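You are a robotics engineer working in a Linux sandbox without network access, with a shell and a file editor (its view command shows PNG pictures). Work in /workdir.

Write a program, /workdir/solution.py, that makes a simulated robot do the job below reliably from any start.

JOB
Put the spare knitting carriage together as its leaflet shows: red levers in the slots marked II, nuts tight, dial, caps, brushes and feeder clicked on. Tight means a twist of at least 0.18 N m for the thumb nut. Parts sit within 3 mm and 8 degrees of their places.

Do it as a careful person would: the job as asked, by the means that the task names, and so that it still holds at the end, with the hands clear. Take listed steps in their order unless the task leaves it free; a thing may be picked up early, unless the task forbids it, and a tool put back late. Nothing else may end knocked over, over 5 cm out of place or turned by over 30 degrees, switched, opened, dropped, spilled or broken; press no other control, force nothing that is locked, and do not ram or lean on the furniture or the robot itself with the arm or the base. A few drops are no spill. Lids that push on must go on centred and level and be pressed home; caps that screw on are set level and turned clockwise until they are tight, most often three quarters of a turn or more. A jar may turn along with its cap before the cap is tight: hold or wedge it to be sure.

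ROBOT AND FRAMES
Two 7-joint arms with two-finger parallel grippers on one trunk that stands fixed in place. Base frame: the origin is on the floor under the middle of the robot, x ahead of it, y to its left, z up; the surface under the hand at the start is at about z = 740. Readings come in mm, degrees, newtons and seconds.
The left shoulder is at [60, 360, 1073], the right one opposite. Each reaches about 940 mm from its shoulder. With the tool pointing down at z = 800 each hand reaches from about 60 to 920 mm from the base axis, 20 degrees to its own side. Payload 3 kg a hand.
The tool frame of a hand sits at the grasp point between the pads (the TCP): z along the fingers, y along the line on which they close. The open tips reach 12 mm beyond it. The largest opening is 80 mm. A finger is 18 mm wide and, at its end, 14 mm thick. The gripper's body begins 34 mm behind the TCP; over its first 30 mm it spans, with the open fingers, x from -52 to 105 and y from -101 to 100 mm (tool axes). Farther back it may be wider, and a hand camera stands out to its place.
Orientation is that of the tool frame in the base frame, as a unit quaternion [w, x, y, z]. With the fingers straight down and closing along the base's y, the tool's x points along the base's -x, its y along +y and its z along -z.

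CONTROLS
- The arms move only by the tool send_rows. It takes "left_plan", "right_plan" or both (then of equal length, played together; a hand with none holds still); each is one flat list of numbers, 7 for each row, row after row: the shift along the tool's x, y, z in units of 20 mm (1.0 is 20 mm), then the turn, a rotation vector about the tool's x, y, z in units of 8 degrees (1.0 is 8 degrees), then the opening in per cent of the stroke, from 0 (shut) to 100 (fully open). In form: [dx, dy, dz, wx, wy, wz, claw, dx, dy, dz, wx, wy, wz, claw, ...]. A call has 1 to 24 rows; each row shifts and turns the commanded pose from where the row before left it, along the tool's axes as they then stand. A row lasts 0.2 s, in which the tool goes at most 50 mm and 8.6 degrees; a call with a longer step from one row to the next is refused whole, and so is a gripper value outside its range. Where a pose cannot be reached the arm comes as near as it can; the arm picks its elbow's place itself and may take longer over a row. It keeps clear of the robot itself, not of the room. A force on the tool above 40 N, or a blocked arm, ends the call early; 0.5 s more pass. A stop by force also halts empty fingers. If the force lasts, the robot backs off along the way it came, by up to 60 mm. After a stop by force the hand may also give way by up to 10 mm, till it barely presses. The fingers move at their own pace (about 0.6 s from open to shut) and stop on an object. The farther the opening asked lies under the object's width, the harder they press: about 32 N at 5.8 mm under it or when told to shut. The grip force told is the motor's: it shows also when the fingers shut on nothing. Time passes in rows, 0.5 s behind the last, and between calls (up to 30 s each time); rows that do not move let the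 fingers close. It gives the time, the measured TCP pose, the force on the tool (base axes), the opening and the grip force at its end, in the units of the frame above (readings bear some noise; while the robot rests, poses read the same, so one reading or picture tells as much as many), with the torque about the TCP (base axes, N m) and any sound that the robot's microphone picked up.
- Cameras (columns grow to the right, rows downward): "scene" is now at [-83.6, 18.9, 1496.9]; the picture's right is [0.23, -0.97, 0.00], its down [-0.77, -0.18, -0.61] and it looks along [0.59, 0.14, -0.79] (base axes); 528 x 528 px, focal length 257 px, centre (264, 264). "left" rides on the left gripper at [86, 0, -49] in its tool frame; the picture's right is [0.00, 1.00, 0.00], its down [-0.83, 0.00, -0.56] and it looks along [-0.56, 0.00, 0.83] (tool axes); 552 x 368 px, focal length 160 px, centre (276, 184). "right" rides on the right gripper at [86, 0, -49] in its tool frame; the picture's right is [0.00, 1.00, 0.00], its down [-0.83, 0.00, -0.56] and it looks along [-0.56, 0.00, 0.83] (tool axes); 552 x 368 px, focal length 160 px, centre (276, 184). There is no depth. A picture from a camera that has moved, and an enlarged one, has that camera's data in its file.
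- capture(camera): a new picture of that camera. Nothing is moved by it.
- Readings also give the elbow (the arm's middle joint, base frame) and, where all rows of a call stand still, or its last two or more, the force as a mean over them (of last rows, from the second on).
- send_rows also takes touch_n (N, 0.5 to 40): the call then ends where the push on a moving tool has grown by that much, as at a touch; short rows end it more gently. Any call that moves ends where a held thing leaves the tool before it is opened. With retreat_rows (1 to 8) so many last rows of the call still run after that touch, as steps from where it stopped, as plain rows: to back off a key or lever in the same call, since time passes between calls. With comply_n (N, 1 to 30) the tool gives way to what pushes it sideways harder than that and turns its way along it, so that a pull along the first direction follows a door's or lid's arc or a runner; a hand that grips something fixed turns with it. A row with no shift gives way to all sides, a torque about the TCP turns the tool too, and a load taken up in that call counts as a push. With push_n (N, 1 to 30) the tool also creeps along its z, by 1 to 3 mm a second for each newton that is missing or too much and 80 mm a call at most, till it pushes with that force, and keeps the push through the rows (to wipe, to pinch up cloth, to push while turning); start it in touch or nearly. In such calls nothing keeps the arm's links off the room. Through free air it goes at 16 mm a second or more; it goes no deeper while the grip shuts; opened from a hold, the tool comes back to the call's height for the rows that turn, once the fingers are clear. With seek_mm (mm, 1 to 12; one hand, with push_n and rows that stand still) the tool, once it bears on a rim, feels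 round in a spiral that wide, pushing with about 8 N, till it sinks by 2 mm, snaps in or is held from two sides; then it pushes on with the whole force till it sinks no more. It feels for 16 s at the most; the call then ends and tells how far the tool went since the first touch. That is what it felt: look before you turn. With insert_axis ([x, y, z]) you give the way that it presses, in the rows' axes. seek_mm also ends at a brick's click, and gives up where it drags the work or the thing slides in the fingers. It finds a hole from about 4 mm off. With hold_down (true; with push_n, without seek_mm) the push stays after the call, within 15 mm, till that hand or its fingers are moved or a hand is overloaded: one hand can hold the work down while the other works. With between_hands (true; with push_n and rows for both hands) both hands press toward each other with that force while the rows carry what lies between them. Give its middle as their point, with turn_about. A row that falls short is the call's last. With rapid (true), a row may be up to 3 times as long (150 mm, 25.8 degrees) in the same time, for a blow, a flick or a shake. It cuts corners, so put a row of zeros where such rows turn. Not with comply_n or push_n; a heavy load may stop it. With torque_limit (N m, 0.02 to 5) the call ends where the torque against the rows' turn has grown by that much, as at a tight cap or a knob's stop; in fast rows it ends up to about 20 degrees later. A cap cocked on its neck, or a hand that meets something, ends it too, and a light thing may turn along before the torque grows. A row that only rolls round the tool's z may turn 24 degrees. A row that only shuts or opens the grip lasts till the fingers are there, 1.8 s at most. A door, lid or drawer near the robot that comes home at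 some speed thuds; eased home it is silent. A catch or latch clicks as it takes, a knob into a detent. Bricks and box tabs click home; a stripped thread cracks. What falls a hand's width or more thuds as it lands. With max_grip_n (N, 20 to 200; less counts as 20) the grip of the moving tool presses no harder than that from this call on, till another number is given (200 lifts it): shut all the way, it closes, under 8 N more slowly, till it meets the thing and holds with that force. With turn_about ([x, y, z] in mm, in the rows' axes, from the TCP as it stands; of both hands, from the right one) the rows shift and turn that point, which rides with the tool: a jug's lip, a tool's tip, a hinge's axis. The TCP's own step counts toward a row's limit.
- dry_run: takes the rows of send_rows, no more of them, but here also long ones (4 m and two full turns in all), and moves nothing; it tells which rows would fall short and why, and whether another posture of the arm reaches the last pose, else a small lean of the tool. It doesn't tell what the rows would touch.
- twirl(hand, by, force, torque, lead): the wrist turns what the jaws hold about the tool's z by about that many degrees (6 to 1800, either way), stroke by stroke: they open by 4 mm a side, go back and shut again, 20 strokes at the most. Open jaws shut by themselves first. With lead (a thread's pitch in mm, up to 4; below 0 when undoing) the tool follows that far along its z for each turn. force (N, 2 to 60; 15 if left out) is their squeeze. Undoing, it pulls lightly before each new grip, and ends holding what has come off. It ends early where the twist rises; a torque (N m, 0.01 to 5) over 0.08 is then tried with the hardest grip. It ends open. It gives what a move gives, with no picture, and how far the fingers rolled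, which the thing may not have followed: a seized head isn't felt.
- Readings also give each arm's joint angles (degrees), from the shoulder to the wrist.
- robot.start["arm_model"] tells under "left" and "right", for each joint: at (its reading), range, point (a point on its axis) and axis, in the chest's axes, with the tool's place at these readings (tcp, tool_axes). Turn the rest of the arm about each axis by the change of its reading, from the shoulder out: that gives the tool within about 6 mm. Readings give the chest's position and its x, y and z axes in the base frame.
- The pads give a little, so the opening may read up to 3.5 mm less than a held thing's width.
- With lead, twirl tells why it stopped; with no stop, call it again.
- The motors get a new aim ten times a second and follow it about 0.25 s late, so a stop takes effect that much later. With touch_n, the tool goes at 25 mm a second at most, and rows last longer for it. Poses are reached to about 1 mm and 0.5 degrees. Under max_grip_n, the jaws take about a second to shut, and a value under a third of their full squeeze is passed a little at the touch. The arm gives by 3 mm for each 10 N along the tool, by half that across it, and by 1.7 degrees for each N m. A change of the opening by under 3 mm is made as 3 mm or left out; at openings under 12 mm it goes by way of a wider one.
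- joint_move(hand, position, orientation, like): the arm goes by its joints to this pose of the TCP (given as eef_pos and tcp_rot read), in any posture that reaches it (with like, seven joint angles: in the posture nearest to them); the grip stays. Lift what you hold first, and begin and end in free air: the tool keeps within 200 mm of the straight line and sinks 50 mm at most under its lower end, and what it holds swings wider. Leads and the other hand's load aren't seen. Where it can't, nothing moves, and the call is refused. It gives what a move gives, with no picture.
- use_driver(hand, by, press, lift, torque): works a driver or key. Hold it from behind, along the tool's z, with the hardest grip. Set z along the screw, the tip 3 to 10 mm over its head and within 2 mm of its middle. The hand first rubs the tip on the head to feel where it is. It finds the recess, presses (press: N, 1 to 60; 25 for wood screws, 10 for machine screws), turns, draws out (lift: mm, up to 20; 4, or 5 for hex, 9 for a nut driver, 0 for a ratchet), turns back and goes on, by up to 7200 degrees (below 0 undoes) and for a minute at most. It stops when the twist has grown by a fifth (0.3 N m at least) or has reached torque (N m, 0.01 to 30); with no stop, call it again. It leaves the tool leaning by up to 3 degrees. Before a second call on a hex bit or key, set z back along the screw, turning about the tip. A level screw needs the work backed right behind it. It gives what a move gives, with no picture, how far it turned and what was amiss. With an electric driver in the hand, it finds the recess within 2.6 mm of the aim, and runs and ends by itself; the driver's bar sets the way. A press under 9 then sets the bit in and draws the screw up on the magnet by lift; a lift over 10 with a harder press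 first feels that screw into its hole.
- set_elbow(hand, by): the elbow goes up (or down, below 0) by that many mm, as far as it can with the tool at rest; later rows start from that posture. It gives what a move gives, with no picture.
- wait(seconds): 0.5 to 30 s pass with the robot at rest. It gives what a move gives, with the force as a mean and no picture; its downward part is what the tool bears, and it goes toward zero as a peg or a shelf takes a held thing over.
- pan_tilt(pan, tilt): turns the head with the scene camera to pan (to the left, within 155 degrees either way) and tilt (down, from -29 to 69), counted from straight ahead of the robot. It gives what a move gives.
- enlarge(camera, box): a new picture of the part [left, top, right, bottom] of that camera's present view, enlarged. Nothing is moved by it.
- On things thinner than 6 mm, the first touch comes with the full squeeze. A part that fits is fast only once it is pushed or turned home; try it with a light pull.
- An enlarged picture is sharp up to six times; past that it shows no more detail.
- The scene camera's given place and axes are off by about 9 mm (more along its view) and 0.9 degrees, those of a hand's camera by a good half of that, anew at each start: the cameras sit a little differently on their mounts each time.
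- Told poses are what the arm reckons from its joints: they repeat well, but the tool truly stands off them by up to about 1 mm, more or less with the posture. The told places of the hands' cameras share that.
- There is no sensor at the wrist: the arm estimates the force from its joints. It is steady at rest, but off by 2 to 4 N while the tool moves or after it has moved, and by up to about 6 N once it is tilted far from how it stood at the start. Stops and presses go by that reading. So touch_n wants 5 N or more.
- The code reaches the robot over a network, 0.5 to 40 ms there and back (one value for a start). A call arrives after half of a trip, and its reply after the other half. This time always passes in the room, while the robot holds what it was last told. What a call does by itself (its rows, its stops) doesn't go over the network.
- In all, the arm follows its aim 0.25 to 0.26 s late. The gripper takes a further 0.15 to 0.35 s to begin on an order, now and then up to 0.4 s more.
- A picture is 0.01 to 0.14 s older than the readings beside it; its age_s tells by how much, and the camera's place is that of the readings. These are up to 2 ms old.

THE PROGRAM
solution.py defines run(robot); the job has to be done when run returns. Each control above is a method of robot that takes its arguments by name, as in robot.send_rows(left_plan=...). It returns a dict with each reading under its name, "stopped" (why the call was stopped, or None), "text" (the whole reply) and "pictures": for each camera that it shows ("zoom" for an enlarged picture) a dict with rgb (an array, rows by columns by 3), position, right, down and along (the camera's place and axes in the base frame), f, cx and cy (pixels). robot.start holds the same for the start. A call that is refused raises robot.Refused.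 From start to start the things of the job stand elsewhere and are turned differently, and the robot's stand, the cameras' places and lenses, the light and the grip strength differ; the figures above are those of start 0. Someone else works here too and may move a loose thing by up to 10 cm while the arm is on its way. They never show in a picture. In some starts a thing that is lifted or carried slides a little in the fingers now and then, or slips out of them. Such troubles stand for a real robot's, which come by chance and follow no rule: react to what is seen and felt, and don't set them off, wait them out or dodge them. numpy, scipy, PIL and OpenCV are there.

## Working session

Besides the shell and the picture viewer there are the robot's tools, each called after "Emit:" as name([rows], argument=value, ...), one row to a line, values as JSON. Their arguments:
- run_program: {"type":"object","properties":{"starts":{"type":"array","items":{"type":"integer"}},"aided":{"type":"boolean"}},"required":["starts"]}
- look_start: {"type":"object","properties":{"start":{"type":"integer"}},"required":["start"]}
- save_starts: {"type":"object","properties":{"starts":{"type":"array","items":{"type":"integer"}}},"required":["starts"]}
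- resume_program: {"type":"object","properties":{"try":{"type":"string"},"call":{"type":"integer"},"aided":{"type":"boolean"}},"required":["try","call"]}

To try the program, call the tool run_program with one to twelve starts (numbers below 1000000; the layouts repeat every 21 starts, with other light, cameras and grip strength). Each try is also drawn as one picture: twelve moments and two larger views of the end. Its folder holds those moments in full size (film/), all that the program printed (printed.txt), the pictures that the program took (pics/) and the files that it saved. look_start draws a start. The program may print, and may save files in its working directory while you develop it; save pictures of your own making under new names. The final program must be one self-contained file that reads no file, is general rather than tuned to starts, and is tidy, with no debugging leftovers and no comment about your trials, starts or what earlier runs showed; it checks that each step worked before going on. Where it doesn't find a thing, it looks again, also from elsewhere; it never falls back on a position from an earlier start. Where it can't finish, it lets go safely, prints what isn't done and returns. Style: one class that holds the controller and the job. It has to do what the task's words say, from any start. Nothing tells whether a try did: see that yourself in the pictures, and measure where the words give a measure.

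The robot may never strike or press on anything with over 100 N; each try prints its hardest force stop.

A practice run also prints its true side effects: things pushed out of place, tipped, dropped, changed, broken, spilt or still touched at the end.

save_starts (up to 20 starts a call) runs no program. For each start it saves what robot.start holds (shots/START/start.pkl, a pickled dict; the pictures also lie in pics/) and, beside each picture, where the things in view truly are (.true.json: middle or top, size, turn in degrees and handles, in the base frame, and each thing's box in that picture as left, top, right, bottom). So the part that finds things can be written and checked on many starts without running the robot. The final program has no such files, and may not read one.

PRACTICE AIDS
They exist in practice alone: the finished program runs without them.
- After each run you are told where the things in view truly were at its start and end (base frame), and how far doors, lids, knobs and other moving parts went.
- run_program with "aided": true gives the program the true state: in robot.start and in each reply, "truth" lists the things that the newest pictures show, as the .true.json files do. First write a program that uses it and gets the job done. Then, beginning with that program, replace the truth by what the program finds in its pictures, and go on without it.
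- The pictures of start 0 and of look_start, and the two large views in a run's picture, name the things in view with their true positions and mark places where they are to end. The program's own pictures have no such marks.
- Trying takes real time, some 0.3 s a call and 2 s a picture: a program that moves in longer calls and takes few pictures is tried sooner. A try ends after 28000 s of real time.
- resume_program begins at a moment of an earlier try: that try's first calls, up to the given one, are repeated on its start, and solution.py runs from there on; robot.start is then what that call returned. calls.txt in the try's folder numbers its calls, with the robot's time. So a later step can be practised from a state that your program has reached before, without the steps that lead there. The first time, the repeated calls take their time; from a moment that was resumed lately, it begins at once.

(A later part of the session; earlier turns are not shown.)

```bash
cd /workdir; sed -n 1,420p src/e_job.py
```

```text
    # ------------------------------------------------------------ planning

    def best_turn(self, hand, T, way, opening, grids):
        """The cost of the best way to have this hold on a part at T, and T turned to suit it."""
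        turned = [T @ flat(0, 0, 0, yaw) for yaw in range(0, 360, way['spin'])]
        return min(((self.fits(hand, T @ way['hold'], opening, grids), T) for T in turned), key=lambda pair: pair[0])

    def pick_ups(self, thing, grids, fetching):
        """Yields the ways to pick a thing up, cheapest first."""
        ways, waiting = holds(thing['kind'], fetching), []
        if fetching and tilt_of(thing['pose']) > 25:
            ways = sorted([*ways, *turning_holds(thing['kind'], thing['pose'])], key=cost_of)
        for way, hand in itertools.product(ways, HANDS):
            while waiting and waiting[0]['cost'] < way['cost']:
                yield waiting.pop(0)
            cost, T = self.best_turn(hand, thing['pose'], way, way['opening'], grids)
            if cost < np.inf and passes(thing['kind'], T, way):
                waiting.append(dict(way, thing=thing, hand=hand, start=T, fetching=fetching, cost=way['cost'] + cost))
                waiting.sort(key=cost_of)
        yield from waiting

    def plan_fitting(self, thing, goal, grids):
        """The best way to take a thing straight to its place, if there is one."""
        best = None
        for way in self.pick_ups(thing, grids, False):
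            if way['cost'] > cost_of(best):
                break
            cost, T = self.best_turn(way['hand'], goal, way, way['width'] + RELEASE, grids)
            cost += way['cost'] + 2 * (way['hand'] == 'right')
            if cost < cost_of(best):
                best = dict(way, goal=T, cost=cost)
        return best

    def free_spots(self, thing, grid):
        """Places near the robot with room for a thing, best first. The rest of the sinker plate is left alone."""
        room = cv2.distanceTransform(np.uint8(grid <= self.table + 1), cv2.DIST_L2, 3)
        size, spots = KINDS[thing['kind']]['size'], []
        for spot in itertools.product(range(320, 720, 25), range(-330, 760, 25)):
            x, y = spot - self.base[:2, 3]
            free = min(room[tuple((spot - MAP_CORNER).astype(int))], OTHER_KIT - y,
                       max(-240 - x, x + 90, 70 - y), spot[0] - 270, spot[1] + 400) - size / 2
            way = np.linalg.norm(spot - middle_of(thing)[:2])
            if free > 8 and way > 40:
                spots.append((way + 0.7 * np.hypot(x, y) - 3 * min(free, 60), spot))
        return [np.array(spot) for _, spot in sorted(spots)]

    def settings_down(self, way, grids, goal=None):
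        """Yields the way with free spots to end at, from which the thing can be fitted if it has a goal."""
        thing, yaw = way['thing'], yaw_of(way['start'] @ inv(way['rest']))
        for spot in self.free_spots(thing, grids[1])[:30]:
            for turn in (0, 35, -35, 80, -80, 130, -130, 180):
                T = flat(0, 0, self.table, yaw + turn) @ way['rest']
                T[:2, 3] += spot - apply(T, KINDS[thing['kind']]['middle'])[:2]
                if self.fits(way['hand'], T @ way['hold'], way['opening'], grids, 0.5) < 3 + 4 * (tilt_of(T) > 1) and (
                        goal is None or tilt_of(T) > 1
                        or cost_of(self.plan_fitting(dict(thing, pose=T @ way['drift']), goal, grids)) < 25):
                    yield dict(way, goal=T, fetching=True)
                    break

    def plan_move(self, thing, goal, grids):
        """The best way to fit a thing, or else to bring it to a free spot. Without a goal, only the latter."""
        direct = None if goal is None else self.plan_fitting(thing, goal, grids)
        if cost_of(direct) < 24:
            return direct
        ways = list(itertools.islice(self.pick_ups(thing, grids, True), 8))
        for way, aim in [(way, goal) for way in ways[:4]] + [(way, None) for way in ways if not direct]:
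            for fetch in self.settings_down(way, grids, aim):
                return min(direct, dict(fetch, cost=fetch['cost'] + (16 if aim is goal else 46)), key=cost_of)
        return direct

    def plan_push(self, thing):
        """The best way to push a thing with the shut fingers: so that it tips upright, or else into the open."""
        cloud, up, best = cloud_of(thing), thing['pose'][:3, 2], None
        before, after = self.surroundings(), self.surroundings(thing)
        for turn, depth in itertools.product(range(0, 360, 30), (6, 12)):
            frame = flat(0, 0, max(cloud[:, 2].max() - depth, cloud[:, 2].min() + 2),
                         turn + np.degrees(np.arctan2(-up[1], -up[0])))
            way, points = frame[:3, 0], apply(inv(frame), cloud)
            met = points[points[:, 2] > -1]
            blocked = self.headroom(after[0], pose(PUSH * way), cloud) < self.headroom(after[0], np.eye(4), cloud) - 4.5
            for hand, (yaw, half) in itertools.product(HANDS, ((0, 9), (90, 15), (180, 9), (270, 15))):
                start, end = (frame @ hand_pose((x - half, met[:, 1].mean(), 12), yaw)
                              for x in (points[:, 0].min() - 4, met[:, 0].min() + PUSH))
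                cost = (75 + 15 * way @ up + 4 * way[0] + 25 * blocked + depth / 3 + self.fits(hand, start, 0, before)
                        + max(self.fits(hand, T, 0, after) for T in (between(start, end, 0.5), end)))
                if cost < cost_of(best):
                    best = dict(thing=thing, hand=hand, push=(start, end), cost=cost)
        return best

    def plan_with_neighbours(self, thing, goal, depth=2):
        """The next move toward getting a thing to its goal: its own, or that of a part which is in the way."""
        if KINDS[thing['kind']]['reversible'] and tilt_of(thing['pose']) > 60 and (plan := self.plan_push(thing)):
            return plan
        plan = self.plan_move(thing, goal, self.surroundings(thing))
        alone = self.plan_move(thing, goal, self.heights(self.fitted)) if depth and cost_of(plan) > 30 else None
        if cost_of(alone) + 15 < cost_of(plan):
            ends = [alone['start']] + [alone['goal']] * (not alone['fetching'])
            for other, T in itertools.product(without(self.loose, thing), ends):
                if distance(other['pose'], T) < 230 and self.fits(
                        alone['hand'], T @ alone['hold'], alone['opening'], self.heights([other])) == np.inf:
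                    return self.plan_with_neighbours(other, None, depth - 1) or plan or self.plan_push(thing)
        return plan or self.plan_push(thing)

    def place_of(self, step):
        """Where a step's part belongs, in the robot's frame."""
        carrier = next((thing['pose'] for thing in self.fitted if thing['kind'] == step['on']), None)
        if carrier is None:
            carrier = next((self.place_of(other) for other in self.steps if other['kind'] == step['on']), self.base)
        return carrier @ step['place']

    def mark_the_rear(self):
        """Notes which parts are in the way or would be hard to get at once the carriage has grown."""
        built = [dict(kind=step['kind'], pose=self.place_of(step)) for step in self.steps]
        for thing in self.loose:
            if distance(thing['pose'], self.base) < 260:
                turn = max(k for k, step in enumerate(self.steps) if step['kind'] == thing['kind'])
                now, later = (cost_of(next(self.pick_ups(thing, self.heights(things), True), None))
                              for things in ([], built[:turn]))
                thing['in the way'] = later > now + 12

    # ------------------------------------------------------------ picking up

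    def sight(self, view, thing):
        """Looks for a thing near where it was, and notes its pose if it is there."""
        part, T, middle = KINDS[thing['kind']], thing['pose'], middle_of(thing)
        level = tilt_of(T) < 0.5 and thing['kind'] != 'sinker plate'
        turns = range(-42, 43, 6) if part['size'] < 100 else range(-8, 9, 2)
        if part['spin'] == ROUND and tilt_of(T) < 10:
            turns = (0,)
        for score, T in search_shape(view, self.camera(view), part['shape'], part['colour'],
                                     grid_within(14, 1.5) + middle, 1.5,
                                     [flat(0, 0, 0, yaw) @ pose(-middle) @ T for yaw in turns]):
            lean = 0.1 if level else 3.0
            T, share = self.refine([view], part['shape'], T, (3, 3, 0.4 + lean * (part['size'] > 100), lean, lean, 6),
                                   (2.5, 1.5, 1, 0.6))
            note('sight', 'score', score, 'share', share, 'moved', T[:3, 3] - thing['pose'][:3, 3], 'tilt', tilt_of(T))  #DEV
            if share > 0.45 and score > 0.35:
                thing['pose'] = T
                return True
        return False

    def grasp(self, plan):
        """Closes the fingers on a thing and notes how it sits in them. False if the move has to be planned anew."""
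        thing, hand, opening = plan['thing'], plan['hand'], plan['opening']
        thing['pose'] = plan['start']
        self.use(hand)
        self.claw[hand] = opening
        with self.trying(hand, thing['pose'] @ plan['hold']):
            self.travel(hand, lifted(thing['pose'] @ plan['hold'], 55))
            above = self.photograph(hand, cloud_of(thing), 16, without(self.loose + self.fitted, thing))
            doubted = thing.pop('unsighted', False)
            if not self.sight(above, thing) and not doubted:
                thing['astray'] = thing['unsighted'] = True
                return False
            at, grids = thing['pose'] @ plan['hold'], self.surroundings(thing)
            at = lifted(at, np.clip(0.8 - self.headroom(grids[0], at, hand_cloud(round(opening))), 0, 2))
            if self.fits(hand, at, opening, grids, 0.3) == np.inf:
                return False
            self.move(hand, [lifted(at, 36)], 15)
            stopped = (self.move(hand, [lifted(at, 28), lifted(at, 3)], 5, touch_n=9)
                       or self.move(hand, [at], 2, touch_n=9))
            if not stopped:
                self.set_claw(hand, 0)
                note('closed', self.width(hand), 'of', plan['width'], 'at', self.tcp(hand)[:3, 3] - at[:3, 3], 'F', self.now[hand + '_contact_force'], self.now[hand + '_grip_force'])  #DEV
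            excess = self.width(hand) - plan['width']
            if stopped or not -min(4.5, plan['width'] / 2) < excess < (8 if plan['fetching'] else 3):
                note('bad grasp', stopped and brief(self.now), self.tcp(hand)[:3, 3] - at[:3, 3])  #DEV
                self.set_claw(hand, opening)
                self.rise(hand, 50)
                thing['astray'] = True
                raise Trouble(f"the fingers did not close well on the {thing['kind']}")
        thing['held'] = inv(self.tcp(hand)) @ thing['pose'] @ plan['drift']
        plan.update(start=plan['start'] @ plan['drift'], goal=plan['goal'] @ plan['drift'])
        self.carrying = plan
        if not plan['fetching']:
            self.measure_hold(plan, above)
        return True

    def measure_hold(self, plan, above):
        """Works out how a thing sits in the fingers, from pictures of it before and after they closed."""
        thing = plan['thing']
        view = self.photograph(plan['hand'], cloud_of(thing), 5)
        tcp, before = view['tcp'], thing['pose']
        expected = inv(tcp) @ before
        expected = pose((0, -(expected @ plan['hold'])[1, 3], 0)) @ expected

        def held(x):
            return inv(tcp) @ pose(x[:3]) @ tcp @ slid(expected, x[3:])

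        def poses_of(x):
            return [inv(self.camera(above)) @ pose(x[:3]) @ before, inv(self.camera(view)) @ tcp @ held(x)]

        x, shares = fit_edges([above, view], KINDS[thing['kind']]['shape'], poses_of,
                              (1, 1, 1, 0.5, 0.5, 0.2, 1, 1, 3), (2, 1.2, 0.8, 0.6))
        thing['held'] = held(x)
        thing['clarity'], thing['looked'] = self.in_hand(view, thing['kind'], thing['held'])
        note('held', shares, 'vs plan', (thing['held'] @ plan['hold'])[:3, 3], turn_of(thing['held'] @ plan['hold']))  #DEV

    def in_hand(self, view, name, held):
        """How well one picture shows a held part near this pose in the tool's frame, and the pose that suits best."""
        eye = inv(self.camera(view)) @ view['tcp']
        x, shares = fit_edges([view], KINDS[name]['shape'], lambda x: [eye @ slid(held, x)],
                              (0.7, 0.3, 1, 1, 2.5, 1.5), (1.2, 0.8, 0.6, 0.5))
        return shares[0] + self.score([view], name, view['tcp'] @ slid(held, x), step=1)[0], slid(held, x)

    def check_hold(self, hand, thing):
        """Looks whether the thing has slid in the fingers, and notes how it sits in them now."""
        name, before = thing['kind'], thing['looked']
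        thing['pose'] = self.tcp(hand) @ thing['held']
        view = self.photograph(hand, cloud_of(thing), 12)
        turns = np.arange(-15, 16, 3) * min(1, 90 / KINDS[name]['size'])
        poses, starts = [view['tcp'] @ slid(before, (0, 0, 0, 0, turn, 0)) for turn in turns], [before]
        for xs, zs in ((np.arange(-4, 5), np.arange(-5, 8)), (np.arange(-8, 9), np.arange(8, 21))):
            shifts = lattice(xs, [0], zs) @ view['tcp'][:3, :3].T
            starts += [inv(view['tcp']) @ T for _, T in self.best_of([view], name, poses, shifts, 1)[:3]]
        options = [self.in_hand(view, name, T) for T in starts]

        def oddness(T):
            x, _, z = apply(T @ inv(before), (0, 0, 5)) - (0, 0, 5)
            return 0.015 * angle_between(T, before) + 0.04 * abs(x) + 0.01 * abs(z) + 0.08 * (T is not options[0][1])

        clarity, now = max(options, key=lambda option: option[0] - oddness(option[1]))
        slide = np.linalg.norm(apply(now, KINDS[name]['cloud']) - apply(before, KINDS[name]['cloud']), axis=1).max()
        note('slide', slide, (now @ inv(before) @ pose((0, 0, 5)))[:3, 3] - (0, 0, 5), turn_of(now @ inv(before)), 'scores', thing['clarity'], [s for s, _ in options], 'width', self.width(hand))  #DEV
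        if clarity < thing['clarity'] - 0.5:
            raise Trouble(f'it is not clear how the {name} sits in the fingers')
        if slide > 1.2:
            thing['looked'], thing['held'] = now, now @ inv(before) @ thing['held']

    # ------------------------------------------------------------ putting down and fitting

    def let_go(self, opening):
        """Opens the fingers round the held thing and takes them away from it."""
        (thing, hand), self.carrying = (self.carrying['thing'], self.carrying['hand']), None
        thing['pose'] = self.tcp(hand) @ thing['held']
        rows = self.rows(hand, [lifted(self.aim[hand], max(0, (self.tcp(hand) - self.aim[hand])[2, 3]))], 5)
        self.claw[hand] = min(80, max(opening, self.width(hand) + 6))
        self.send(hand, rows + self.still(hand, 4))
        if tilt_of(DOWN @ self.aim[hand]) > 25:
            self.move(hand, [self.aim[hand] @ pose((0, 0, -22))], 5)
        self.rise(hand, 55)

    def put_down(self, plan):
        """Sets the held thing on the table: at the plan's spot, or at another, or back where it was."""
        thing, hand = plan['thing'], plan['hand']
        others = self.settings_down(dict(plan, hold=inv(thing['held'])), self.surroundings(thing))
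        goals = itertools.chain([plan['goal']] * plan['fetching'], (way['goal'] for way in itertools.islice(others, 2)))
        sag = KINDS[thing['kind']]['sag']
        for tried, goal in enumerate(itertools.chain(goals, [plan['start']])):
            seat = goal @ inv(thing['held'])
            if thing['kind'] != 'handle':       # a hand that leans sideways has tipped the thing a little
                lean = np.degrees(np.arcsin(seat[2, 1])) * unit(np.cross(seat[:3, 1], (0, 0, 1)))
                seat = nudged(seat, (0, 0, 0, *-lean / 2))
            with contextlib.suppress(Unreachable):
                self.travel(hand, lifted(seat, sag + 12))
                self.move(hand, [lifted(seat, sag + 4), lifted(seat, -0.8)], 2, touch_n=7)
                note('put down', self.tcp(hand)[:3, 3] - seat[:3, 3], self.now[hand + '_contact_force'], self.width(hand), brief(self.now))  #DEV
                if self.tcp(hand)[2, 3] < seat[2, 3] + 9 or tried or goal is plan['start']:
                    self.let_go(plan['opening'])
                    thing.update({'pose': goal, 'in the way': False, 'astray': tilt_of(plan['start']) > 25})
                    return
                self.shunned.append((hand, seat))
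                self.rise(hand, 25)
        raise Trouble(f"the {thing['kind']} could not be set down")

    def check_carriage(self, hand, goal, load):
        """Looks where the carriage stands round a goal, corrects what is known of it, and gives the goal anew."""
        shape = join(moved(BASE, inv(goal) @ self.base),
                     *[moved(KINDS[thing['kind']]['shape'], inv(goal) @ thing['pose']) for thing in self.fitted])
        around = apply(goal, ring(circle(45 + KINDS[load['kind']]['size'] / 3, sides=8), 0))
        view = self.photograph(hand, around, 0, [load])
        T, share = self.refine([view], shape, goal, (1.5, 1.5, 0.5, 0.05, 0.05, 0.3), (2.2, 1.4, 0.9, 0.7), 1200)
        note('carriage', T[:3, 3] - goal[:3, 3], wrap(yaw_of(T) - yaw_of(goal)), 'share', share)  #DEV
        if share < 0.5:
            return goal
        change = flat(*T[:2, 3], 0, yaw_of(T) - yaw_of(goal)) @ pose((*-goal[:2, 3], 0))
        self.base = change @ self.base
        for thing in self.fitted:
            thing['pose'] = change @ thing['pose']
        return change @ goal

    def check_pin(self, hand, goal, pin, load):
        """Takes a close look at the pin that a part is to go over, and gives the goal anew."""
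        view = self.photograph(hand, apply(goal, pin['a']), 8, [load])
        T, share = self.refine([view], pin, goal, (1, 1, 0.05, 0.05, 0.05, 0.05), (1.4, 0.9, 0.6, 0.5), 100)
        note('pin', T[:3, 3] - goal[:3, 3], 'share', share)  #DEV
        return between(goal, T, 0.8) if share > 0.6 else goal

    def engage(self, plan, step, seek):
        """Lowers the held thing into its guides, feeling round for them by seek mm if need be. True if it went in."""
        thing, hand, entry = plan['thing'], plan['hand'], step['entry']
        self.travel(hand, lifted(plan['goal'] @ inv(thing['held']), entry + 12 + KINDS[thing['kind']]['sag']))
        self.check_hold(hand, thing)
        thing['pose'] = self.tcp(hand) @ thing['held']
        plan['goal'] = self.check_carriage(hand, plan['goal'], thing)
        goal = self.check_pin(hand, plan['goal'], step['pin'], thing) if step['pin'] else plan['goal']
        seat = goal @ inv(thing['held'])
        if self.fits(hand, seat, plan['width'] + RELEASE - 2, self.surroundings(thing), -1) == np.inf:
            raise Trouble(f"the {thing['kind']} sits badly in the fingers")

        def went_in():
            note('down', self.tcp(hand)[:3, 3] - seat[:3, 3], 'F', self.now[hand + '_contact_force'], 'w', self.width(hand), brief(self.now))  #DEV
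            x, y, z = (self.tcp(hand) - seat)[:3, 3]
            return np.hypot(x, y) < 3.5 and z < (3.5 if step['how'] == 'click' else 1.8)

        if not self.move(hand, [lifted(seat, entry + 18), lifted(seat, entry + 4)], 5, touch_n=12):
            # The joints lag a little behind their aim; the last stretch allows for that.
            lag = 0.6 * (self.tcp(hand) - seat)[:2, 3] + 0.4 * unit((seat[:3, 3] - shoulder(hand))[:2])
            self.move(hand, [pose((*-lag, z)) @ seat for z in (entry + 1.5, -1.5)], 2, touch_n=9)
        if seek and not went_in() and self.tcp(hand)[2, 3] < seat[2, 3] + entry + 3:
            self.send(hand, self.still(hand, 10), push_n=10, seek_mm=seek)
        if went_in():
            if step['how'] != 'click':
                return True
            for force in (24, 32):
                if 'snap' not in self.heard:
                    self.move(hand, [lifted(self.aim[hand], seat[2, 3] - self.aim[hand][2, 3] - 14)], 1.5, touch_n=force)
                    went_in()  #DEV
        if step['how'] == 'click' and 'snap' in self.heard:
            return True
        self.move(hand, [lifted(self.aim[hand], entry + 8)], 4)
        return False

    def push_sinker_back(self, hand):
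        """Takes the held sinker plate to the rear of its play, where its flange is clear of the nuts."""
        self.move(hand, [pose(apply(self.base, (2.5, 0, 0.5)) - self.base[:3, 3]) @ self.tcp(hand)], 1)
        note('pushed', self.now[hand + '_contact_force'])  #DEV

    def insert(self, plan, step):
        """Fits the held thing, lets go of it and looks at how it sits."""
        thing, hand, self.heard = plan['thing'], plan['hand'], ''
        with self.trying(hand, plan['goal'] @ plan['hold']):
            if not any(self.engage(plan, step, seek) for seek in (0, 3, 5)):
                raise Trouble(f"the {thing['kind']} did not go into its place")
        if thing['kind'] == 'sinker plate':
            self.push_sinker_back(hand)
        self.let_go(plan['width'] + RELEASE)
        goal = plan['goal']
        view = self.photograph(hand, cloud_of(dict(thing, pose=goal)), 8, self.fitted)
        T, share = self.refine([view], KINDS[thing['kind']]['shape'], goal, (2, 2, 0.05, 0.05, 0.05, 2), (2.5, 1.5, 1, 0.7))
        note('seated', (T - goal)[:2, 3], turn_of(inv(goal) @ T)[2], 'share', share, 'score', self.score([view], thing['kind'], T)[0])  #DEV
        seen = share > 0.5 and misplacement(thing['kind'], T, goal) < 0.6
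        thing.update(pose=between(goal, T, 0.7 * seen), step=step, doubtful=not seen and step['how'] != 'click')
        self.loose = without(self.loose, thing)
        self.fitted.append(thing)

    # ------------------------------------------------------------ the nuts

    def reach_for_nut(self, nut):
        """Takes open fingers down round a nut. Gives the hand and the angle through which it is free to turn."""
        axis, grids, options = np.array([*nut['pose'][:2, 3], self.base[2, 3] + NUT_TIPS + 12]), self.surroundings(nut), []
        for hand in HANDS:
            yaws = middle_yaw(hand, axis) + np.arange(-150, 151, 5)
            for free, run in itertools.groupby(
                    yaws, lambda yaw: self.fits(hand, hand_pose(axis, yaw), NUT_CLEAR, grids, 0.3) < np.inf):
                run = list(run)
                if free:
                    options.append((hand, min(np.ptp(run) - 16, 138), np.mean(run)))
        hand, span, yaw = max(options, key=lambda option: option[1] + 40 * (option[0] == 'left'), default=(None, 0, 0))
        if span < 40:
            raise Trouble('there is no room to turn a nut')
        start = hand_pose(axis, yaw + span / 2)
        note('stroke', hand, span, 'from', yaw + span / 2)  #DEV
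        self.use(hand)
        self.claw[hand] = NUT_CLEAR
        self.travel(hand, lifted(start, 40))
        if self.move(hand, [lifted(start, 24), start], 3, touch_n=9):
            self.rise(hand, 45)
            self.measure_nut(hand, nut)
            raise Trouble('the fingers met a nut')
        return hand, span

    def turn_nut(self, hand, span, turns, opening):
        """Turns a nut stroke by stroke with the fingers at this opening; clockwise, if the turns are positive."""
        start, count = self.aim[hand], int(np.ceil(abs(turns) * 360 / span))
        angle = abs(turns) * 360 / count
        forth, back = (opening, NUT_CLEAR) if turns > 0 else (NUT_CLEAR, opening)
        for _ in range(count):
            if self.send(hand, rolls(angle, forth) + rolls(-angle, back) + rolls(0, NUT_CLEAR) * (turns < 0)):
                note('stroke stopped', brief(self.now))  #DEV
                self.set_claw(hand, NUT_CLEAR)
                self.move(hand, [start])

    def measure_nut(self, hand, nut):
        """Looks at a nut from above it, and gives how far it stands over its seat."""
        seat = lifted(self.place_of(nut['step']), -THREAD)
        seat[:3, :3] = nut['pose'][:3, :3]
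        view = self.photograph(hand, cloud_of(nut), 10, without(self.fitted, nut))
        found = [self.refine([view], KINDS['nut']['shape'], lifted(seat, z), (0.7, 0.7, 1.5, 0.05, 0.05, 0.05),
                             (1.5, 1, 0.7)) for z in (0, THREAD / 2, THREAD)]
        nut['pose'] = max(found, key=lambda option: option[1])[0]
        note('nut at', nut['pose'][:3, 3] - seat[:3, 3], [(T[2, 3] - seat[2, 3], share) for T, share in found])  #DEV
        return nut['pose'][2, 3] - seat[2, 3]

    def run_down(self, nut):
        """Turns a nut down to just over its seat. If it is caught on the sinker plate's flange, it is eased back."""
        hand, span = self.reach_for_nut(nut)
        self.turn_nut(hand, span, THREAD - 0.7, NUT_LIGHT)
        self.rise(hand, 55)
        nut['down'] = self.measure_nut(hand, nut) < THREAD / 2
        if not nut['down']:
            nut['caught'] = True
            raise Trouble('a nut did not run down')

    def free_nut(self, nut):
        """Eases a nut off the sinker plate's flange, and pushes the plate back."""
        hand, span = self.reach_for_nut(nut)
        self.turn_nut(hand, span, -0.7, 0)
        self.rise(hand, 55)
        nut['caught'] = False
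        plate = next(thing for thing in self.fitted if thing['kind'] == 'sinker plate')
        for plan in itertools.islice(self.pick_ups(plate, self.surroundings(plate), False), 1):
            hand, at = plan['hand'], plan['start'] @ plan['hold']
            self.use(hand)
            self.claw[hand] = plan['opening']
            self.travel(hand, lifted(at, 40))
            if not self.move(hand, [lifted(at, 24), lifted(at, 1)], 3, touch_n=9):
                self.set_claw(hand, 0)
                self.push_sinker_back(hand)
```

```bash
cd /workdir; sed -n 420,602p src/e_job.py; cat src/z_dev.py; cat dev/x_drop.py
```

```text
                self.push_sinker_back(hand)
                self.set_claw(hand, plan['opening'])
            self.rise(hand, 55)

    def twist_reached(self, hand, span):
        """Makes one slow stroke with the full grip, and gives the twist that the nut has taken."""
        def readings(count, opening):
            for _ in range(count):
                self.send(hand, rolls(span / 24, opening)[1:])
                yield self.now[hand + '_wrist_torque'][2]

        start, idle = self.aim[hand], list(readings(5, NUT_CLEAR))
        self.set_claw(hand, 0)
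        twists = list(readings(19, 0))
        note('twist', np.mean(sorted(twists)[-3:]) - np.mean(idle), 'idle', idle, twists, 'F', self.now[hand + '_contact_force'], self.now[hand + '_grip_force'], self.heard)  #DEV
        self.set_claw(hand, NUT_CLEAR)
        self.move(hand, [start])
        return np.mean(sorted(twists)[-3:]) - np.mean(idle)

    def tighten(self, nut):
        """Turns a nut on till two strokes in a row show that it is tight, and looks that it is down on its seat."""
        hand, span = self.reach_for_nut(nut)
        tight = False
        for turns in (0.7, 0.5, 1, 1.5):
            self.turn_nut(hand, span, turns, NUT_LIGHT)
            tight = all(self.twist_reached(hand, span) > TIGHT for _ in range(2))
            if tight:
                break
        self.rise(hand, 55)
        nut['down'] = self.measure_nut(hand, nut) < THREAD / 2
        nut['tight'], nut['caught'] = tight and nut['down'], not nut['down']
        if not nut['tight']:
            raise Trouble('a nut did not get tight')

    # ------------------------------------------------------------ the job

    def push(self, plan):
        """Pushes a thing, if its pose is from a close look; in either case it has to be looked for afterwards."""
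        thing, hand, (start, end) = plan['thing'], plan['hand'], plan['push']
        thing['astray'] = True
        note('PUSH', thing['kind'], hand, 'located', thing.get('located'), 'cost', plan['cost'], start[:3, 3], end[:3, 3], 'up', thing['pose'][:3, 2])  #DEV
        if not thing.pop('located', False):
            return
        self.use(hand)
        self.claw[hand] = 0
        self.shunned.append((hand, start))
        self.travel(hand, lifted(start, 40))
        if not self.move(hand, [lifted(start, 24), start], 3, touch_n=9):
            self.move(hand, [end], 2, touch_n=9)
            note('pushed to', self.tcp(hand)[:3, 3], brief(self.now))  #DEV
            self.move(hand, [between(self.aim[hand], start, 0.15)], 2)
        self.rise(hand, 50)
        self.doubt_neighbours(thing)

    def carry_out(self, plan, step=None):
        if 'push' in plan:
            return self.push(plan)
        note('MOVE', len(self.fitted), plan['thing']['kind'], 'fetch' if plan['fetching'] else 'fit', plan['hand'], 'cost', plan['cost'], np.array(plan['angles']), 'from', plan['start'][:3, 3], 'to', plan['goal'][:3, 3], 'tilts', tilt_of(plan['start']), tilt_of(plan['goal']))  #DEV
        if not self.grasp(plan):
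            return
        if plan['fetching']:
            self.put_down(plan)
        else:
            self.insert(plan, step)

    def fit(self, step):
        """Makes the next move toward fitting a step's part."""
        if not any(thing['kind'] == step['kind'] for thing in self.loose):
            self.find(step['kind'])
        plan = min((self.plan_with_neighbours(thing, self.place_of(step))
                    for thing in self.loose if thing['kind'] == step['kind']), key=cost_of)
        if not plan:
            for thing in self.loose:
                thing['astray'] = thing['kind'] == step['kind']
            raise Trouble(f"the fingers cannot get at the {step['kind']}")
        self.carry_out(plan, step)

    def clear_away(self, thing):
        plan = self.plan_with_neighbours(thing, None)
        thing['in the way'] = bool(plan)
        if plan:
            self.carry_out(plan)

    def check_fitted(self, thing):
        """Takes a second look at a fitted part, and counts it as loose again if it is found out of its place."""
        place = thing['pose']
        if self.locate(thing, (0, 80, -80)) and misplacement(thing['kind'], thing['pose'], place) > 1.2:
            note('TROUBLE misplaced', thing['kind'], (thing['pose'] - place)[:3, 3], tilt_of(thing['pose']))  #DEV
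            self.fitted = without(self.fitted, thing)
            self.loose.append({'kind': thing['kind'], 'pose': thing['pose'], 'in the way': True})
        thing.update(pose=place, doubtful=False)

    def doubt_neighbours(self, thing):
        """Notes which of the parts that only lie in their places a thing may have hit."""
        for k, other in enumerate(self.fitted):
            near = np.linalg.norm((middle_of(other) - middle_of(thing))[:2]) < 40 + KINDS[thing['kind']]['size'] / 2
            if near and other['step']['entry'] < 5 and not any(overlap(other, later) for later in self.fitted[k + 1:]):
                other['doubtful'] = True

    def after_knock(self):
        thing = self.carrying['thing']
        thing['pose'] = self.tcp(self.carrying['hand']) @ thing['held']
        self.doubt_neighbours(thing)

    def after_drop(self):
        self.after_knock()
        plan, self.carrying = self.carrying, None
        plan['thing']['astray'] = True
        self.rise(plan['hand'], 45)

    def tasks(self):
        """Yields what remains to be done, in order, as words with a method and its subject."""
        if self.carrying:
            yield f"put down the {self.carrying['thing']['kind']}", self.put_down, self.carrying
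        for flag, words, method, things in (('astray', 'find', self.search, self.loose),
                                            ('in the way', 'clear away', self.clear_away, self.loose),
                                            ('doubtful', 'check', self.check_fitted, self.fitted)):
            yield from ((f"{words} the {thing['kind']}", method, thing) for thing in things if thing.get(flag))
        nuts = []
        for step in self.steps:
            thing = next((thing for thing in self.fitted if thing['step'] is step), {})
            if not thing:
                yield f"fit a {step['kind']}", self.fit, step
            if step['how'] == 'screw':
                nuts.append(thing)
                if not thing.get('down'):
                    yield 'run a nut down', self.free_nut if thing.get('caught') else self.run_down, thing
                if len(nuts) == 2:
                    yield from (('tighten a nut', self.tighten, nut) for nut in nuts if not nut.get('tight'))

    def assemble(self):
        """Takes up task after task. One that goes wrong is taken up again, as long as the job gets on."""
        efforts = collections.Counter()
        while task := next(self.tasks(), None):
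            checkpoint(self)  #DEV
            words, method, subject = task
            efforts[len(self.fitted)] += 1
            if efforts[len(self.fitted)] > PATIENCE:
                raise Trouble(f'there seems to be no way to {words}')
            try:
                method(subject)
            except Dropped as dropped:
                note('DROPPED', dropped, self.tcp(self.carrying['hand'])[:3, 3])  #DEV
                self.after_drop()
            except (Trouble, self.robot.Refused) as trouble:
                note('TROUBLE', words, '-', trouble)  #DEV
                if self.carrying:
                    self.after_knock()

    def clear_hands(self):
        """Sets down whatever is still held, and takes both hands away from the work."""
        failures = Trouble, Dropped, self.robot.Refused
        if self.carrying:
            with contextlib.suppress(*failures):
                self.put_down(self.carrying)
        if self.carrying:
            hand = self.carrying['hand']
            with contextlib.suppress(*failures):
                self.move(hand, [lifted(self.aim[hand], self.table + 12 - self.aim[hand][2, 3])], 4, touch_n=7)
            with contextlib.suppress(*failures):
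                self.let_go(0)
        for hand in HANDS:
            with contextlib.suppress(*failures):
                if self.leaflet is not None:
                    self.park(hand)

    def run(self):
        try:
            self.survey()
            note('base', self.base[:3, 3], yaw_of(self.base), 'leaflet', (inv(self.base) @ self.leaflet)[:3, 3], yaw_of(self.leaflet))  #DEV
            note('stock', len(self.loose), ' '.join(f"{t['kind']}({t['pose'][0, 3]:.0f},{t['pose'][1, 3]:.0f})" for t in self.loose))  #DEV
            self.mark_the_rear()
            self.assemble()
        except (Trouble, self.robot.Refused) as trouble:
            print(f'Giving up: {trouble}.')
        finally:
            self.clear_hands()
        undone = [words for words, _, _ in self.tasks()]
        print('Not done: ' + ', '.join(undone) + '.' if undone else 'The carriage is put together.')


def run(robot):
    Job(robot).run()


# ================================================================ development only
import pickle, time, traceback
_STATE = dict(n=0, k=0, t=0.0, log=[], save=True)


def note(*items):
    def text(v):
        if isinstance(v, (float, np.floating)):
            return f'{v:.2f}'
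        if isinstance(v, (np.ndarray, list, tuple)):
            return '[' + ' '.join(text(u) for u in v) + ']'
        return str(v)
    line = ' '.join([f"{_STATE['n']:3d} {_STATE['t']:4.0f}s"] + [text(v) for v in items])
    if _STATE['save']:
        with open('notes.txt', 'a') as f:
            f.write(line + '\n')
    if not _STATE['save'] or str(items[0]).split()[0] in ('DROPPED', 'TROUBLE', 'ALL', 'EXCEPTION', 'REFUSED'):
        print(line[:60] + line[60:][-200:], flush=True)


def sounds(reply):
    return ' | '.join(l for l in reply['text'].split('\n') if not l.startswith(('t:', 'left_', 'right_', 'chest', 'head', 'stopped', 'left joints', 'right joints')))[:300]


def brief(reply):
    text = reply['stopped'] or ''
    return ('touch' if 'as much as was asked' in text else text[text.find(':') + 1:][:70]) + ' ' + sounds(reply)


class Recorder:
    def __init__(self, robot):
        self._robot, self.start, self.Refused = robot, robot.start, robot.Refused
        self._file = open('log.pkl', 'wb') if _STATE['save'] else None
        self._dump(('start', {}, robot.start))

    def _dump(self, item):
        if self._file:
            name, args, reply = item
            if isinstance(reply, dict):
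                reply = dict(reply, pictures={c: dict(p, rgb=cv2.imencode('.png', np.asarray(p['rgb'], np.uint8))[1]) for c, p in reply.get('pictures', {}).items()})
            pickle.dump((name, args, reply), self._file)
            self._file.flush()

    def __getattr__(self, name):
        def call(**args):
            _STATE['n'] += 1
            try:
                reply = getattr(self._robot, name)(**args)
            except self.Refused as e:
                self._dump((name, args, str(e)))
                note('REFUSED', name, e)
                raise
            _STATE['t'] = reply.get('t', _STATE['t'])
            self._dump((name, args, reply))
            return reply
        return call


_fit_edges, _make_view = fit_edges, make_view


def make_view(*args, **kw):
    return dict(_make_view(*args, **kw), n=_STATE['n'])


def fit_edges(views, shape, poses_of, sigma, reaches, count=250, first=None):
    x, shares = _fit_edges(views, shape, poses_of, sigma, reaches, count, first)
    for view, T, share in zip(views, poses_of(x), shares):
        if 'overlay' not in view:
            view['overlay'] = np.clip(view['rgb'], 0, 255).astype(np.uint8)[..., ::-1].copy()
        im = view['overlay'] if view['rgb'].shape[0] > 400 else view['overlay'].copy()
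        m = match_edges(view, shape, T, 0.6, count)
        for uv, found, s, scale in zip(m['uv'], m['found'], m['strength'], m['scale']):
            good = s > 0.012 and np.linalg.norm(uv - found) / scale < 2.2 * np.hypot(0.12, 0.4 / scale)
            cv2.circle(im, tuple(((uv - 0.5) * 8).astype(int).tolist()), 7, (0, 255, 0) if good else (255, 0, 255), -1, cv2.LINE_AA, 3)
        cv2.imwrite(f"{_STATE.get('dir', '.')}/f{view['n']:03d}.jpg", im, [cv2.IMWRITE_JPEG_QUALITY, 88])
    return x, shares


def inject(job, hand, path, load):
    pass


def checkpoint(job):
    if time.time() - _STATE.setdefault('began', time.time()) > _STATE.get('limit', 3600):
        raise SystemExit('dev time limit')
    if _STATE['save'] and _STATE.get('saved') != _STATE['n']:
        _STATE['saved'] = _STATE['n']
        state = {k: v for k, v in vars(job).items() if k not in ('robot', 'survey', 'mark_the_rear')}
        state['now'] = {k: v for k, v in job.now.items() if k not in ('pictures', 'arm_model')}
        state['lens'] = {h: dict(v, rgb=np.zeros(v['rgb'].shape[:2] + (0,))) for h, v in job.lens.items()}
        pickle.dump(state, open(f"state{_STATE['n']:03d}.pkl", 'wb'))


RESUME = None


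def run(robot):
    t0 = time.time()
    if RESUME:
        job = Job.__new__(Job)
        vars(job).update(pickle.loads(bytes.fromhex(RESUME[1])), robot=Recorder(robot))
        _STATE['n'] = RESUME[0]
    else:
        job = Job(Recorder(robot))
    try:
        if RESUME:
            job.survey = job.mark_the_rear = lambda: None
        job.run()
    except (Exception, SystemExit):
        note('EXCEPTION', traceback.format_exc()[-700:])
    note('END real', time.time() - t0, 'cpu', time.process_time())
    return job
_STATE['limit'] = 4500
_RNG = dict()


def inject(job, hand, path, load):
    """Practice only: lets the part go on its way, to try the recovery."""
    rng = _RNG.setdefault('rng', np.random.default_rng(int(abs(job.base[0, 3] * 1e4)) % 100000 + SEED))
    if not load or load.get('injected') or len(path) < 8 or rng.random() > CHANCE.get(load['kind'], 0.5):
        return
    load['injected'] = True
    k = max(3, int(len(path) * rng.uniform(0.55, 1.0)) - 3)
    up, pitch = rng.uniform(8, 30), rng.uniform(-25, 25)
    big = KINDS[load['kind']]['size'] > 100
    bent = [lifted(T, up) @ pose(turn=(0, pitch * (0.3 if big else 1), 0)) for T in path[k:k + 5]]
    if not job.in_reach(hand, path[:k] + bent):
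        return
    job.move(hand, path[:k:2] + [lifted(path[k], up), bent[0]], 25)
    note('INJECT', load['kind'], 'at', apply(inv(job.base), job.tcp(hand)[:3, 3]), 'pitch', pitch)
    job.claw[hand] = min(80, job.width(hand) + 10)
    job.send(hand, job.still(hand, 1) + job.rows(hand, bent[1:], 25))
    job.set_claw(hand, 0)
    raise Dropped('injected')


SEED, CHANCE = 0, {'cover': 0.3, 'ring': 0.3, 'sinker plate': 0.4}
```

```bash
cd /workdir; sed -n 1,300p src/d_job.py
```

```text
# ---------------------------------------------------------------- the controller and the job

MAP_CORNER, MAP_SIZE = np.array([0.0, -900.0]), (1300, 1900)
PARKED = {'left': (590, 560, 1100), 'right': (590, -520, 1100)}
# Pairs of places from which the left and the right hand look over the table.
OVERVIEWS = [((390, 400, 1170), (390, -230, 1170)), ((540, 520, 1130), (540, -400, 1130)),
             ((430, 250, 1130), (480, -110, 1130))]
PATIENCE = 40       # how many moves and searches may go by without another part being fitted


class Trouble(Exception):
    """A step did not go as it should."""


class Unreachable(Trouble):
    """The arm has no way to a pose, and has not set out."""


class Dropped(Exception):
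    """The fingers have lost what they held."""


def cost_of(plan):
    return plan['cost'] if plan else np.inf


def without(things, thing):
    return [other for other in things if other is not thing]


class Job:
    def __init__(self, robot):
        self.robot = robot
        self.now = robot.start
        self.claw = {hand: 80.0 for hand in HANDS}
        self.aim = {hand: self.tcp(hand) for hand in HANDS}
        self.lens = {hand: make_view(robot.start['pictures'][hand], hand) for hand in HANDS}
        self.told_mount = {hand: inv(self.tcp(hand)) @ self.lens[hand]['told'] for hand in HANDS}
        self.mount = {hand: np.eye(4) for hand in HANDS}      # how each camera truly sits, against its told pose
        self.pictures_taken = {hand: 1 for hand in HANDS}
        self.wood = {hand: None for hand in HANDS}
        self.table = 740.0
        self.base = self.leaflet = None
        self.steps = leaflet_steps(SLOTS[0])
        self.loose, self.fitted = [], []
        self.carrying = None        # the plan whose thing is in the fingers
        self.shunned = []           # hands and poses that have led to trouble
        self.heard = ''

    # ------------------------------------------------------------ moving

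    def tcp(self, hand):
        w, x, y, z = self.now[hand + '_tcp_rot']
        return pose(self.now[hand + '_eef_pos'], Rotation.from_quat([x, y, z, w]).as_rotvec(degrees=True))

    def width(self, hand):
        return self.now[hand + '_gripper_width']

    def rows(self, hand, path, pace, turn=8.0):
        """Rows that take the tool through the poses, at most pace mm and turn degrees in each."""
        rows, at = [], self.aim[hand]
        for goal in path:
            start, count = at, int(max(distance(at, goal) / pace, angle_between(at, goal) / turn)) + 1
            for k in range(1, count + 1):
                after = between(start, goal, k / count)
                change, at = inv(at) @ after, after
                rows.append([*change[:3, 3] / 20, *turn_of(change) / 8, self.claw[hand] / 0.8])
        return rows

    def still(self, hand, count):
        return [[0, 0, 0, 0, 0, 0, self.claw[hand] / 0.8]] * count

    def send(self, hand, rows, **options):
        """Plays the rows and tells why they were stopped, if they were."""
        for k in range(0, len(rows), 24):
            self.now = self.robot.send_rows(**{hand + '_plan': np.ravel(rows[k:k + 24]).tolist()}, **options)
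            self.heard += self.now.get('heard') or ''
            for row in np.array(rows[k:k + 24]):
                self.aim[hand] = self.aim[hand] @ pose(20 * row[:3], 8 * row[3:6])
            stopped = self.now['stopped']
            if not stopped and not options and distance(self.aim[hand], self.tcp(hand)) > 8:
                stopped = 'the arm fell short'
            if stopped or 'push_n' in options:
                self.aim[hand] = self.tcp(hand)
            if self.carrying and self.carrying['hand'] == hand:
                if 'left the tool' in (stopped or '') or self.width(hand) < 2:
                    raise Dropped(f"the {self.carrying['thing']['kind']} slipped out of the fingers")
            if stopped:
                return stopped
        return None

    def move(self, hand, path, pace=40.0, **options):
        return self.send(hand, self.rows(hand, path, pace) + self.still(hand, 1), **options)

    def rise(self, hand, by):
        """Takes the hand straight up, slowly at first."""
        self.move(hand, [lifted(self.aim[hand], 8)], 4)
        self.move(hand, [lifted(self.aim[hand], by - 8)], 20)

    def set_claw(self, hand, opening):
        self.claw[hand] = float(np.clip(opening, 0, 80))
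        self.send(hand, self.still(hand, 3))

    def heights(self, things):
        """Height maps of the table with these things on it: with a small and with a generous margin round them."""
        solids = solids_of(things) + moved(BASE_BULK, self.base)['solids'] + moved(LEAFLET_BULK, self.leaflet)['solids']
        grid = np.full(MAP_SIZE, self.table, np.float32)
        for corners in sorted((solid['corners'] for solid in solids), key=lambda c: c[:, 2].max()):
            outline = cv2.convexHull(np.round((corners[:, :2] - MAP_CORNER)[:, ::-1]).astype(np.int32))
            cv2.fillConvexPoly(grid, outline, float(corners[:, 2].max()))
        return [cv2.dilate(grid, cv2.getStructuringElement(cv2.MORPH_ELLIPSE, (size, size))) for size in (3, 15)]

    def surroundings(self, thing=None):
        return self.heights(without(self.loose + self.fitted, thing))

    @staticmethod
    def height_at(grid, points):
        return grid[tuple(np.clip(np.round(points[:, :2] - MAP_CORNER).astype(int), 0, np.subtract(MAP_SIZE, 1)).T)]

    def headroom(self, grid, T, cloud):
        """How far the points, given in the frame T, could sink before one meets something."""
        points = apply(T, cloud)
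        return float((points[:, 2] - self.height_at(grid, points)).min())

    def fits(self, hand, T, opening, grids, room=1.0):
        """What speaks against having the hand at T, as a cost; infinite if it cannot be there."""
        (reach, bend, roll), cloud = arm_posture(hand, T), hand_cloud(round(opening))
        if T[2, 2] > -0.5 or not 1.5 < reach < 497 or bend < -20:
            return np.inf
        if any(self.headroom(grids[0], T, points) < room for points in (cloud[::20], cloud)):
            return np.inf
        roll, upright_roll = abs(roll), abs(wrist_roll(hand, T)[0])
        roll = max(min(roll, upright_roll), roll - min(0.3 * reach, 20))
        if roll > 156 or self.headroom(grids[1], T, wrist_cloud(hand, T)) < 5:
            return np.inf
        cramped = self.headroom(grids[1], T, cloud) < room
        tried = sum(max(0, 30 - angle_between(T, other)) for who, other in self.shunned
                    if who == hand and distance(T, other) < 40)
        strained = 0.3 * max(0, 25 - reach) + 0.1 * max(0, roll - 130, -bend) + max(0, upright_roll - 156)
        return 8 * cramped + tried + strained + 0.02 * roll

    @contextlib.contextmanager
    def trying(self, hand, T):
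        """If what follows runs into trouble, poses like this one cost more from then on."""
        try:
            yield
        except Trouble:
            self.shunned.append((hand, T))
            raise

    def route(self, hand, goal, grids, cloud, bend):
        """Poses from here to the goal, bent toward the robot, each as high as the things below require."""
        start = self.aim[hand]
        (roll0, lean0), (roll1, lean1) = wrist_roll(hand, start), wrist_roll(hand, goal)
        count = int(max(distance(start, goal) + 2 * bend, 3 * abs(roll1 - roll0),
                        3 * np.linalg.norm(lean1 - lean0)) / 10) + 2
        path, needed = [], []
        for share in np.linspace(0, 1, count):
            position = start[:3, 3] + share * (goal[:3, 3] - start[:3, 3]) - (bend * np.sin(np.pi * share), 0, 0)
            yaw = middle_yaw(hand, position) + roll0 + share * (roll1 - roll0)
            T = pose(position, lean0 + share * (lean1 - lean0)) @ flat(0, 0, 0, yaw) @ DOWN
            for _ in range(2):
                short = min(15, spare_reach(hand, start), spare_reach(hand, goal)) - spare_reach(hand, T)
                T[:2, 3] -= max(short, 0) * unit((position - shoulder(hand))[:2])
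            points = np.concatenate([cloud, wrist_cloud(hand, T)])
            room = self.headroom(grids[1], T, points)
            if room < -150:
                room = self.headroom(grids[0], T, points)
            path.append(T)
            needed.append(T[2, 3] + max(0, 10 - room))
        apart = np.abs(np.subtract.outer(np.arange(count), np.arange(count)))
        needed = (np.array(needed) - 8.0 * np.maximum(apart - 1, 0)).max(1)
        needed = np.minimum(np.maximum.accumulate(needed), np.maximum.accumulate(needed[::-1])[::-1])
        return [lifted(T, z - T[2, 3]) for T, z in zip(path, needed)] + [goal]

    def in_reach(self, hand, path):
        rows = self.rows(hand, path[:-1:len(path) // 22 + 1] + path[-1:], 4000, 360)
        reply = self.robot.dry_run(**{hand + '_plan': np.ravel(rows).tolist()})
        if 'fall short' in reply['text']:  #DEV
            note('dry', reply['text'][:200])  #DEV
        return 'fall short' not in reply['text']

    def travel(self, hand, goal):
        """Goes to a pose in free air, over whatever is in the way."""
        load = self.carrying['thing'] if self.carrying and self.carrying['hand'] == hand else None
        cloud = hand_cloud(round(max(self.width(hand), self.claw[hand])))
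        grids = self.surroundings(load)
        if load:
            part = KINDS[load['kind']]
            shadow = apply(self.tcp(hand) @ load['held'], part['cloud'])
            shadow[:, 2] = shadow[:, 2].min() - part['sag']
            cloud = np.concatenate([cloud, apply(load['held'], part['cloud']), apply(inv(self.tcp(hand)), shadow)])
        (x0, y0), _, (x1, y1), _ = apply(self.base, REST_ZONE)[:, :2].astype(int) - MAP_CORNER.astype(int)
        grids[1][x0:x1, y0:y1] = np.maximum(grids[1][x0:x1, y0:y1], self.table + REST_HEIGHT)
        routes = [self.route(hand, goal, grids, cloud, bend) for bend in (0, 60, 130, 220)]
        tops = [max(T[2, 3] for T in path) for path in routes]
        order = sorted(range(len(routes)), key=lambda k: tops[k] + 0.6 * len(routes[k]))
        path = next((routes[k] for k in order if tops[k] < self.table + 480 and self.in_reach(hand, routes[k])), None)
        if not path:
            raise Unreachable(f'the {hand} hand has no way to {goal[:3, 3].round()}')
        inject(self, hand, path, load)  #DEV
        stopped = self.move(hand, path[:-2:2 if load else 4] + path[-2:], 25 if load else 48)
        if not stopped and distance(self.tcp(hand), goal) > 3:
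            note('off by', self.tcp(hand)[:3, 3] - goal[:3, 3], self.now[hand + '_joint angles'])  #DEV
            self.aim[hand] = self.tcp(hand)
            stopped = self.move(hand, [goal], 10)
        if stopped or distance(self.tcp(hand), goal) > 6:
            note('joints', self.tcp(hand)[:3, 3], goal[:3, 3], self.now[hand + '_joint angles'])  #DEV
            raise Trouble(f'the {hand} hand did not arrive ({stopped})')
        self.aim[hand] = between(self.aim[hand], self.tcp(hand), 0.3)

    def park(self, hand):
        if distance(self.tcp(hand), hand_pose(PARKED[hand], 0)) > 30:
            self.travel(hand, hand_pose(PARKED[hand], 0))

    def use(self, hand):
        """Takes the other hand out of this one's way, and untwists this arm if its elbow has wandered."""
        self.park(HANDS[hand == 'left'])
        if abs(self.now[hand + '_joint angles'][2]) > 50:
            self.park(hand)
            note('twisted', self.now[hand + '_joint angles'])  #DEV
            with contextlib.suppress(self.robot.Refused):
                self.now = self.robot.joint_move(hand=hand, position=list(PARKED[hand]), orientation=[0, 0, 1, 0],
                                                 like=[-18, 5, 0, 110, 0, 65, -18])
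                self.aim[hand] = self.tcp(hand)

    # ------------------------------------------------------------ looking

    def camera(self, view):
        return view['told'] @ self.mount[view['hand']] @ view['turn']

    def photograph(self, hand, points, margin=0.0, screens=()):
        """A picture by this hand's camera, enlarged to the points (base frame) and a margin round them.

        The gripper hides part of the view, and so may the things that are given as screens.
        """
        lens, eye = self.lens[hand], self.told_mount[hand] @ self.mount[hand]
        to_camera = inv(self.tcp(hand) @ eye)
        seen = apply(to_camera, points)
        uv, pad = project(lens, seen), margin * lens['f'] / np.maximum(seen[:, 2:], 30)
        full = np.array(lens['rgb'].shape[1::-1])
        low, high = np.clip((uv - pad).min(0), 0, full), np.clip((uv + pad).max(0), 0, full)
        half = full / 2 * np.clip(((high - low) / full).max(), 1 / 6, 1)
        middle = np.clip((low + high) / 2, half, full - half)
        box = np.round([*middle - half, *middle + half]).astype(int).tolist()
        view = make_view(self.robot.enlarge(camera=hand, box=box)['pictures']['zoom'], hand, self.wood[hand])
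        view['screens'] = (moved(hand_shape(round(self.width(hand))), inv(eye))['solids']
                           + solids_of([dict(thing, pose=to_camera @ thing['pose']) for thing in screens]))
        if self.pictures_taken[hand] < 12:
            self.pictures_taken[hand] += 1
            self.told_mount[hand] = between(self.told_mount[hand], inv(self.tcp(hand)) @ view['told'],
                                            1 / self.pictures_taken[hand])
        view['tcp'] = view['told'] @ inv(self.told_mount[hand])
        self.aim[hand] = between(self.aim[hand], view['tcp'], 0.5)
        return view

    def score(self, views, name, T, shifts=np.zeros((1, 3)), step=2):
        """How well the pictures show such a part at T, moved by each of the shifts."""
        part = KINDS[name]
        return sum(score_shifts(view, self.camera(view), part['shape'], T, shifts, step,
                                colour_mask(view, part['colour'])) for view in views) / len(views)

    def best_of(self, views, name, poses, shifts, step):
        """The poses, each at the best of the shifts, as (score, pose) and best first."""
        table = [self.score(views, name, T, shifts, step) for T in poses]
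        return sorted(((scores.max(), pose(shifts[scores.argmax()]) @ T) for scores, T in zip(table, poses)),
                      key=lambda option: -option[0])

    def refine(self, views, shape, T, sigma, reaches, count=250):
        """A shape's pose, fitted to the pictures from a guess, and the share of its edges that they confirm."""
        cameras = [inv(self.camera(view)) for view in views]
        change, shares = fit_edges(views, shape, lambda x: [C @ nudged(T, x) for C in cameras], sigma, reaches, count)
        return nudged(T, change), float(np.mean(shares))

    # ------------------------------------------------------------ the first look round

    def overview(self, hand):
        """The table below and ahead of a hand that is held high, as one picture from above."""
        x, y = self.tcp(hand)[:2, 3]
        views = [self.photograph(hand, ring(rect(*xs, *ys), self.table))
                 for xs in ((x - 130, x + 210), (x + 160, 1000)) for ys in ((y - 360, y + 30), (y - 30, y + 360))]
        if self.wood[hand] is None:
            self.wood[hand] = views[0]['wood'] = wood_of([view['rgb'] for view in views])
        return seen_from_above(views, ((round(x) - 150, 1060), (round(y) - 420, round(y) + 420)), self.table)

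    def find_base(self):
        """Places the carriage base roughly, and gives the overviews in which it was found."""
        level = self.table + BASE_HEIGHT
        places = np.concatenate([grid_within(330, 4) + (650, 150, level + z) for z in (-14, 0, 14)])
        for viewpoints in OVERVIEWS:
            for hand, viewpoint in zip(HANDS, viewpoints):
                self.move(hand, [hand_pose(viewpoint, 0, -7)], 48)
            views = [self.overview(hand) for hand in HANDS]
            found = [(score, T, view) for view in views for score, T in search_shape(
                view, self.camera(view), BASE, None, places, 4, [flat(0, 0, 0, yaw) for yaw in range(-12, 13, 3)])]
            note('base scores', [f[0] for f in found])  #DEV
            score, T, view = max(found, key=lambda f: f[0], default=(0, None, None))
            if score > 0.55:
```

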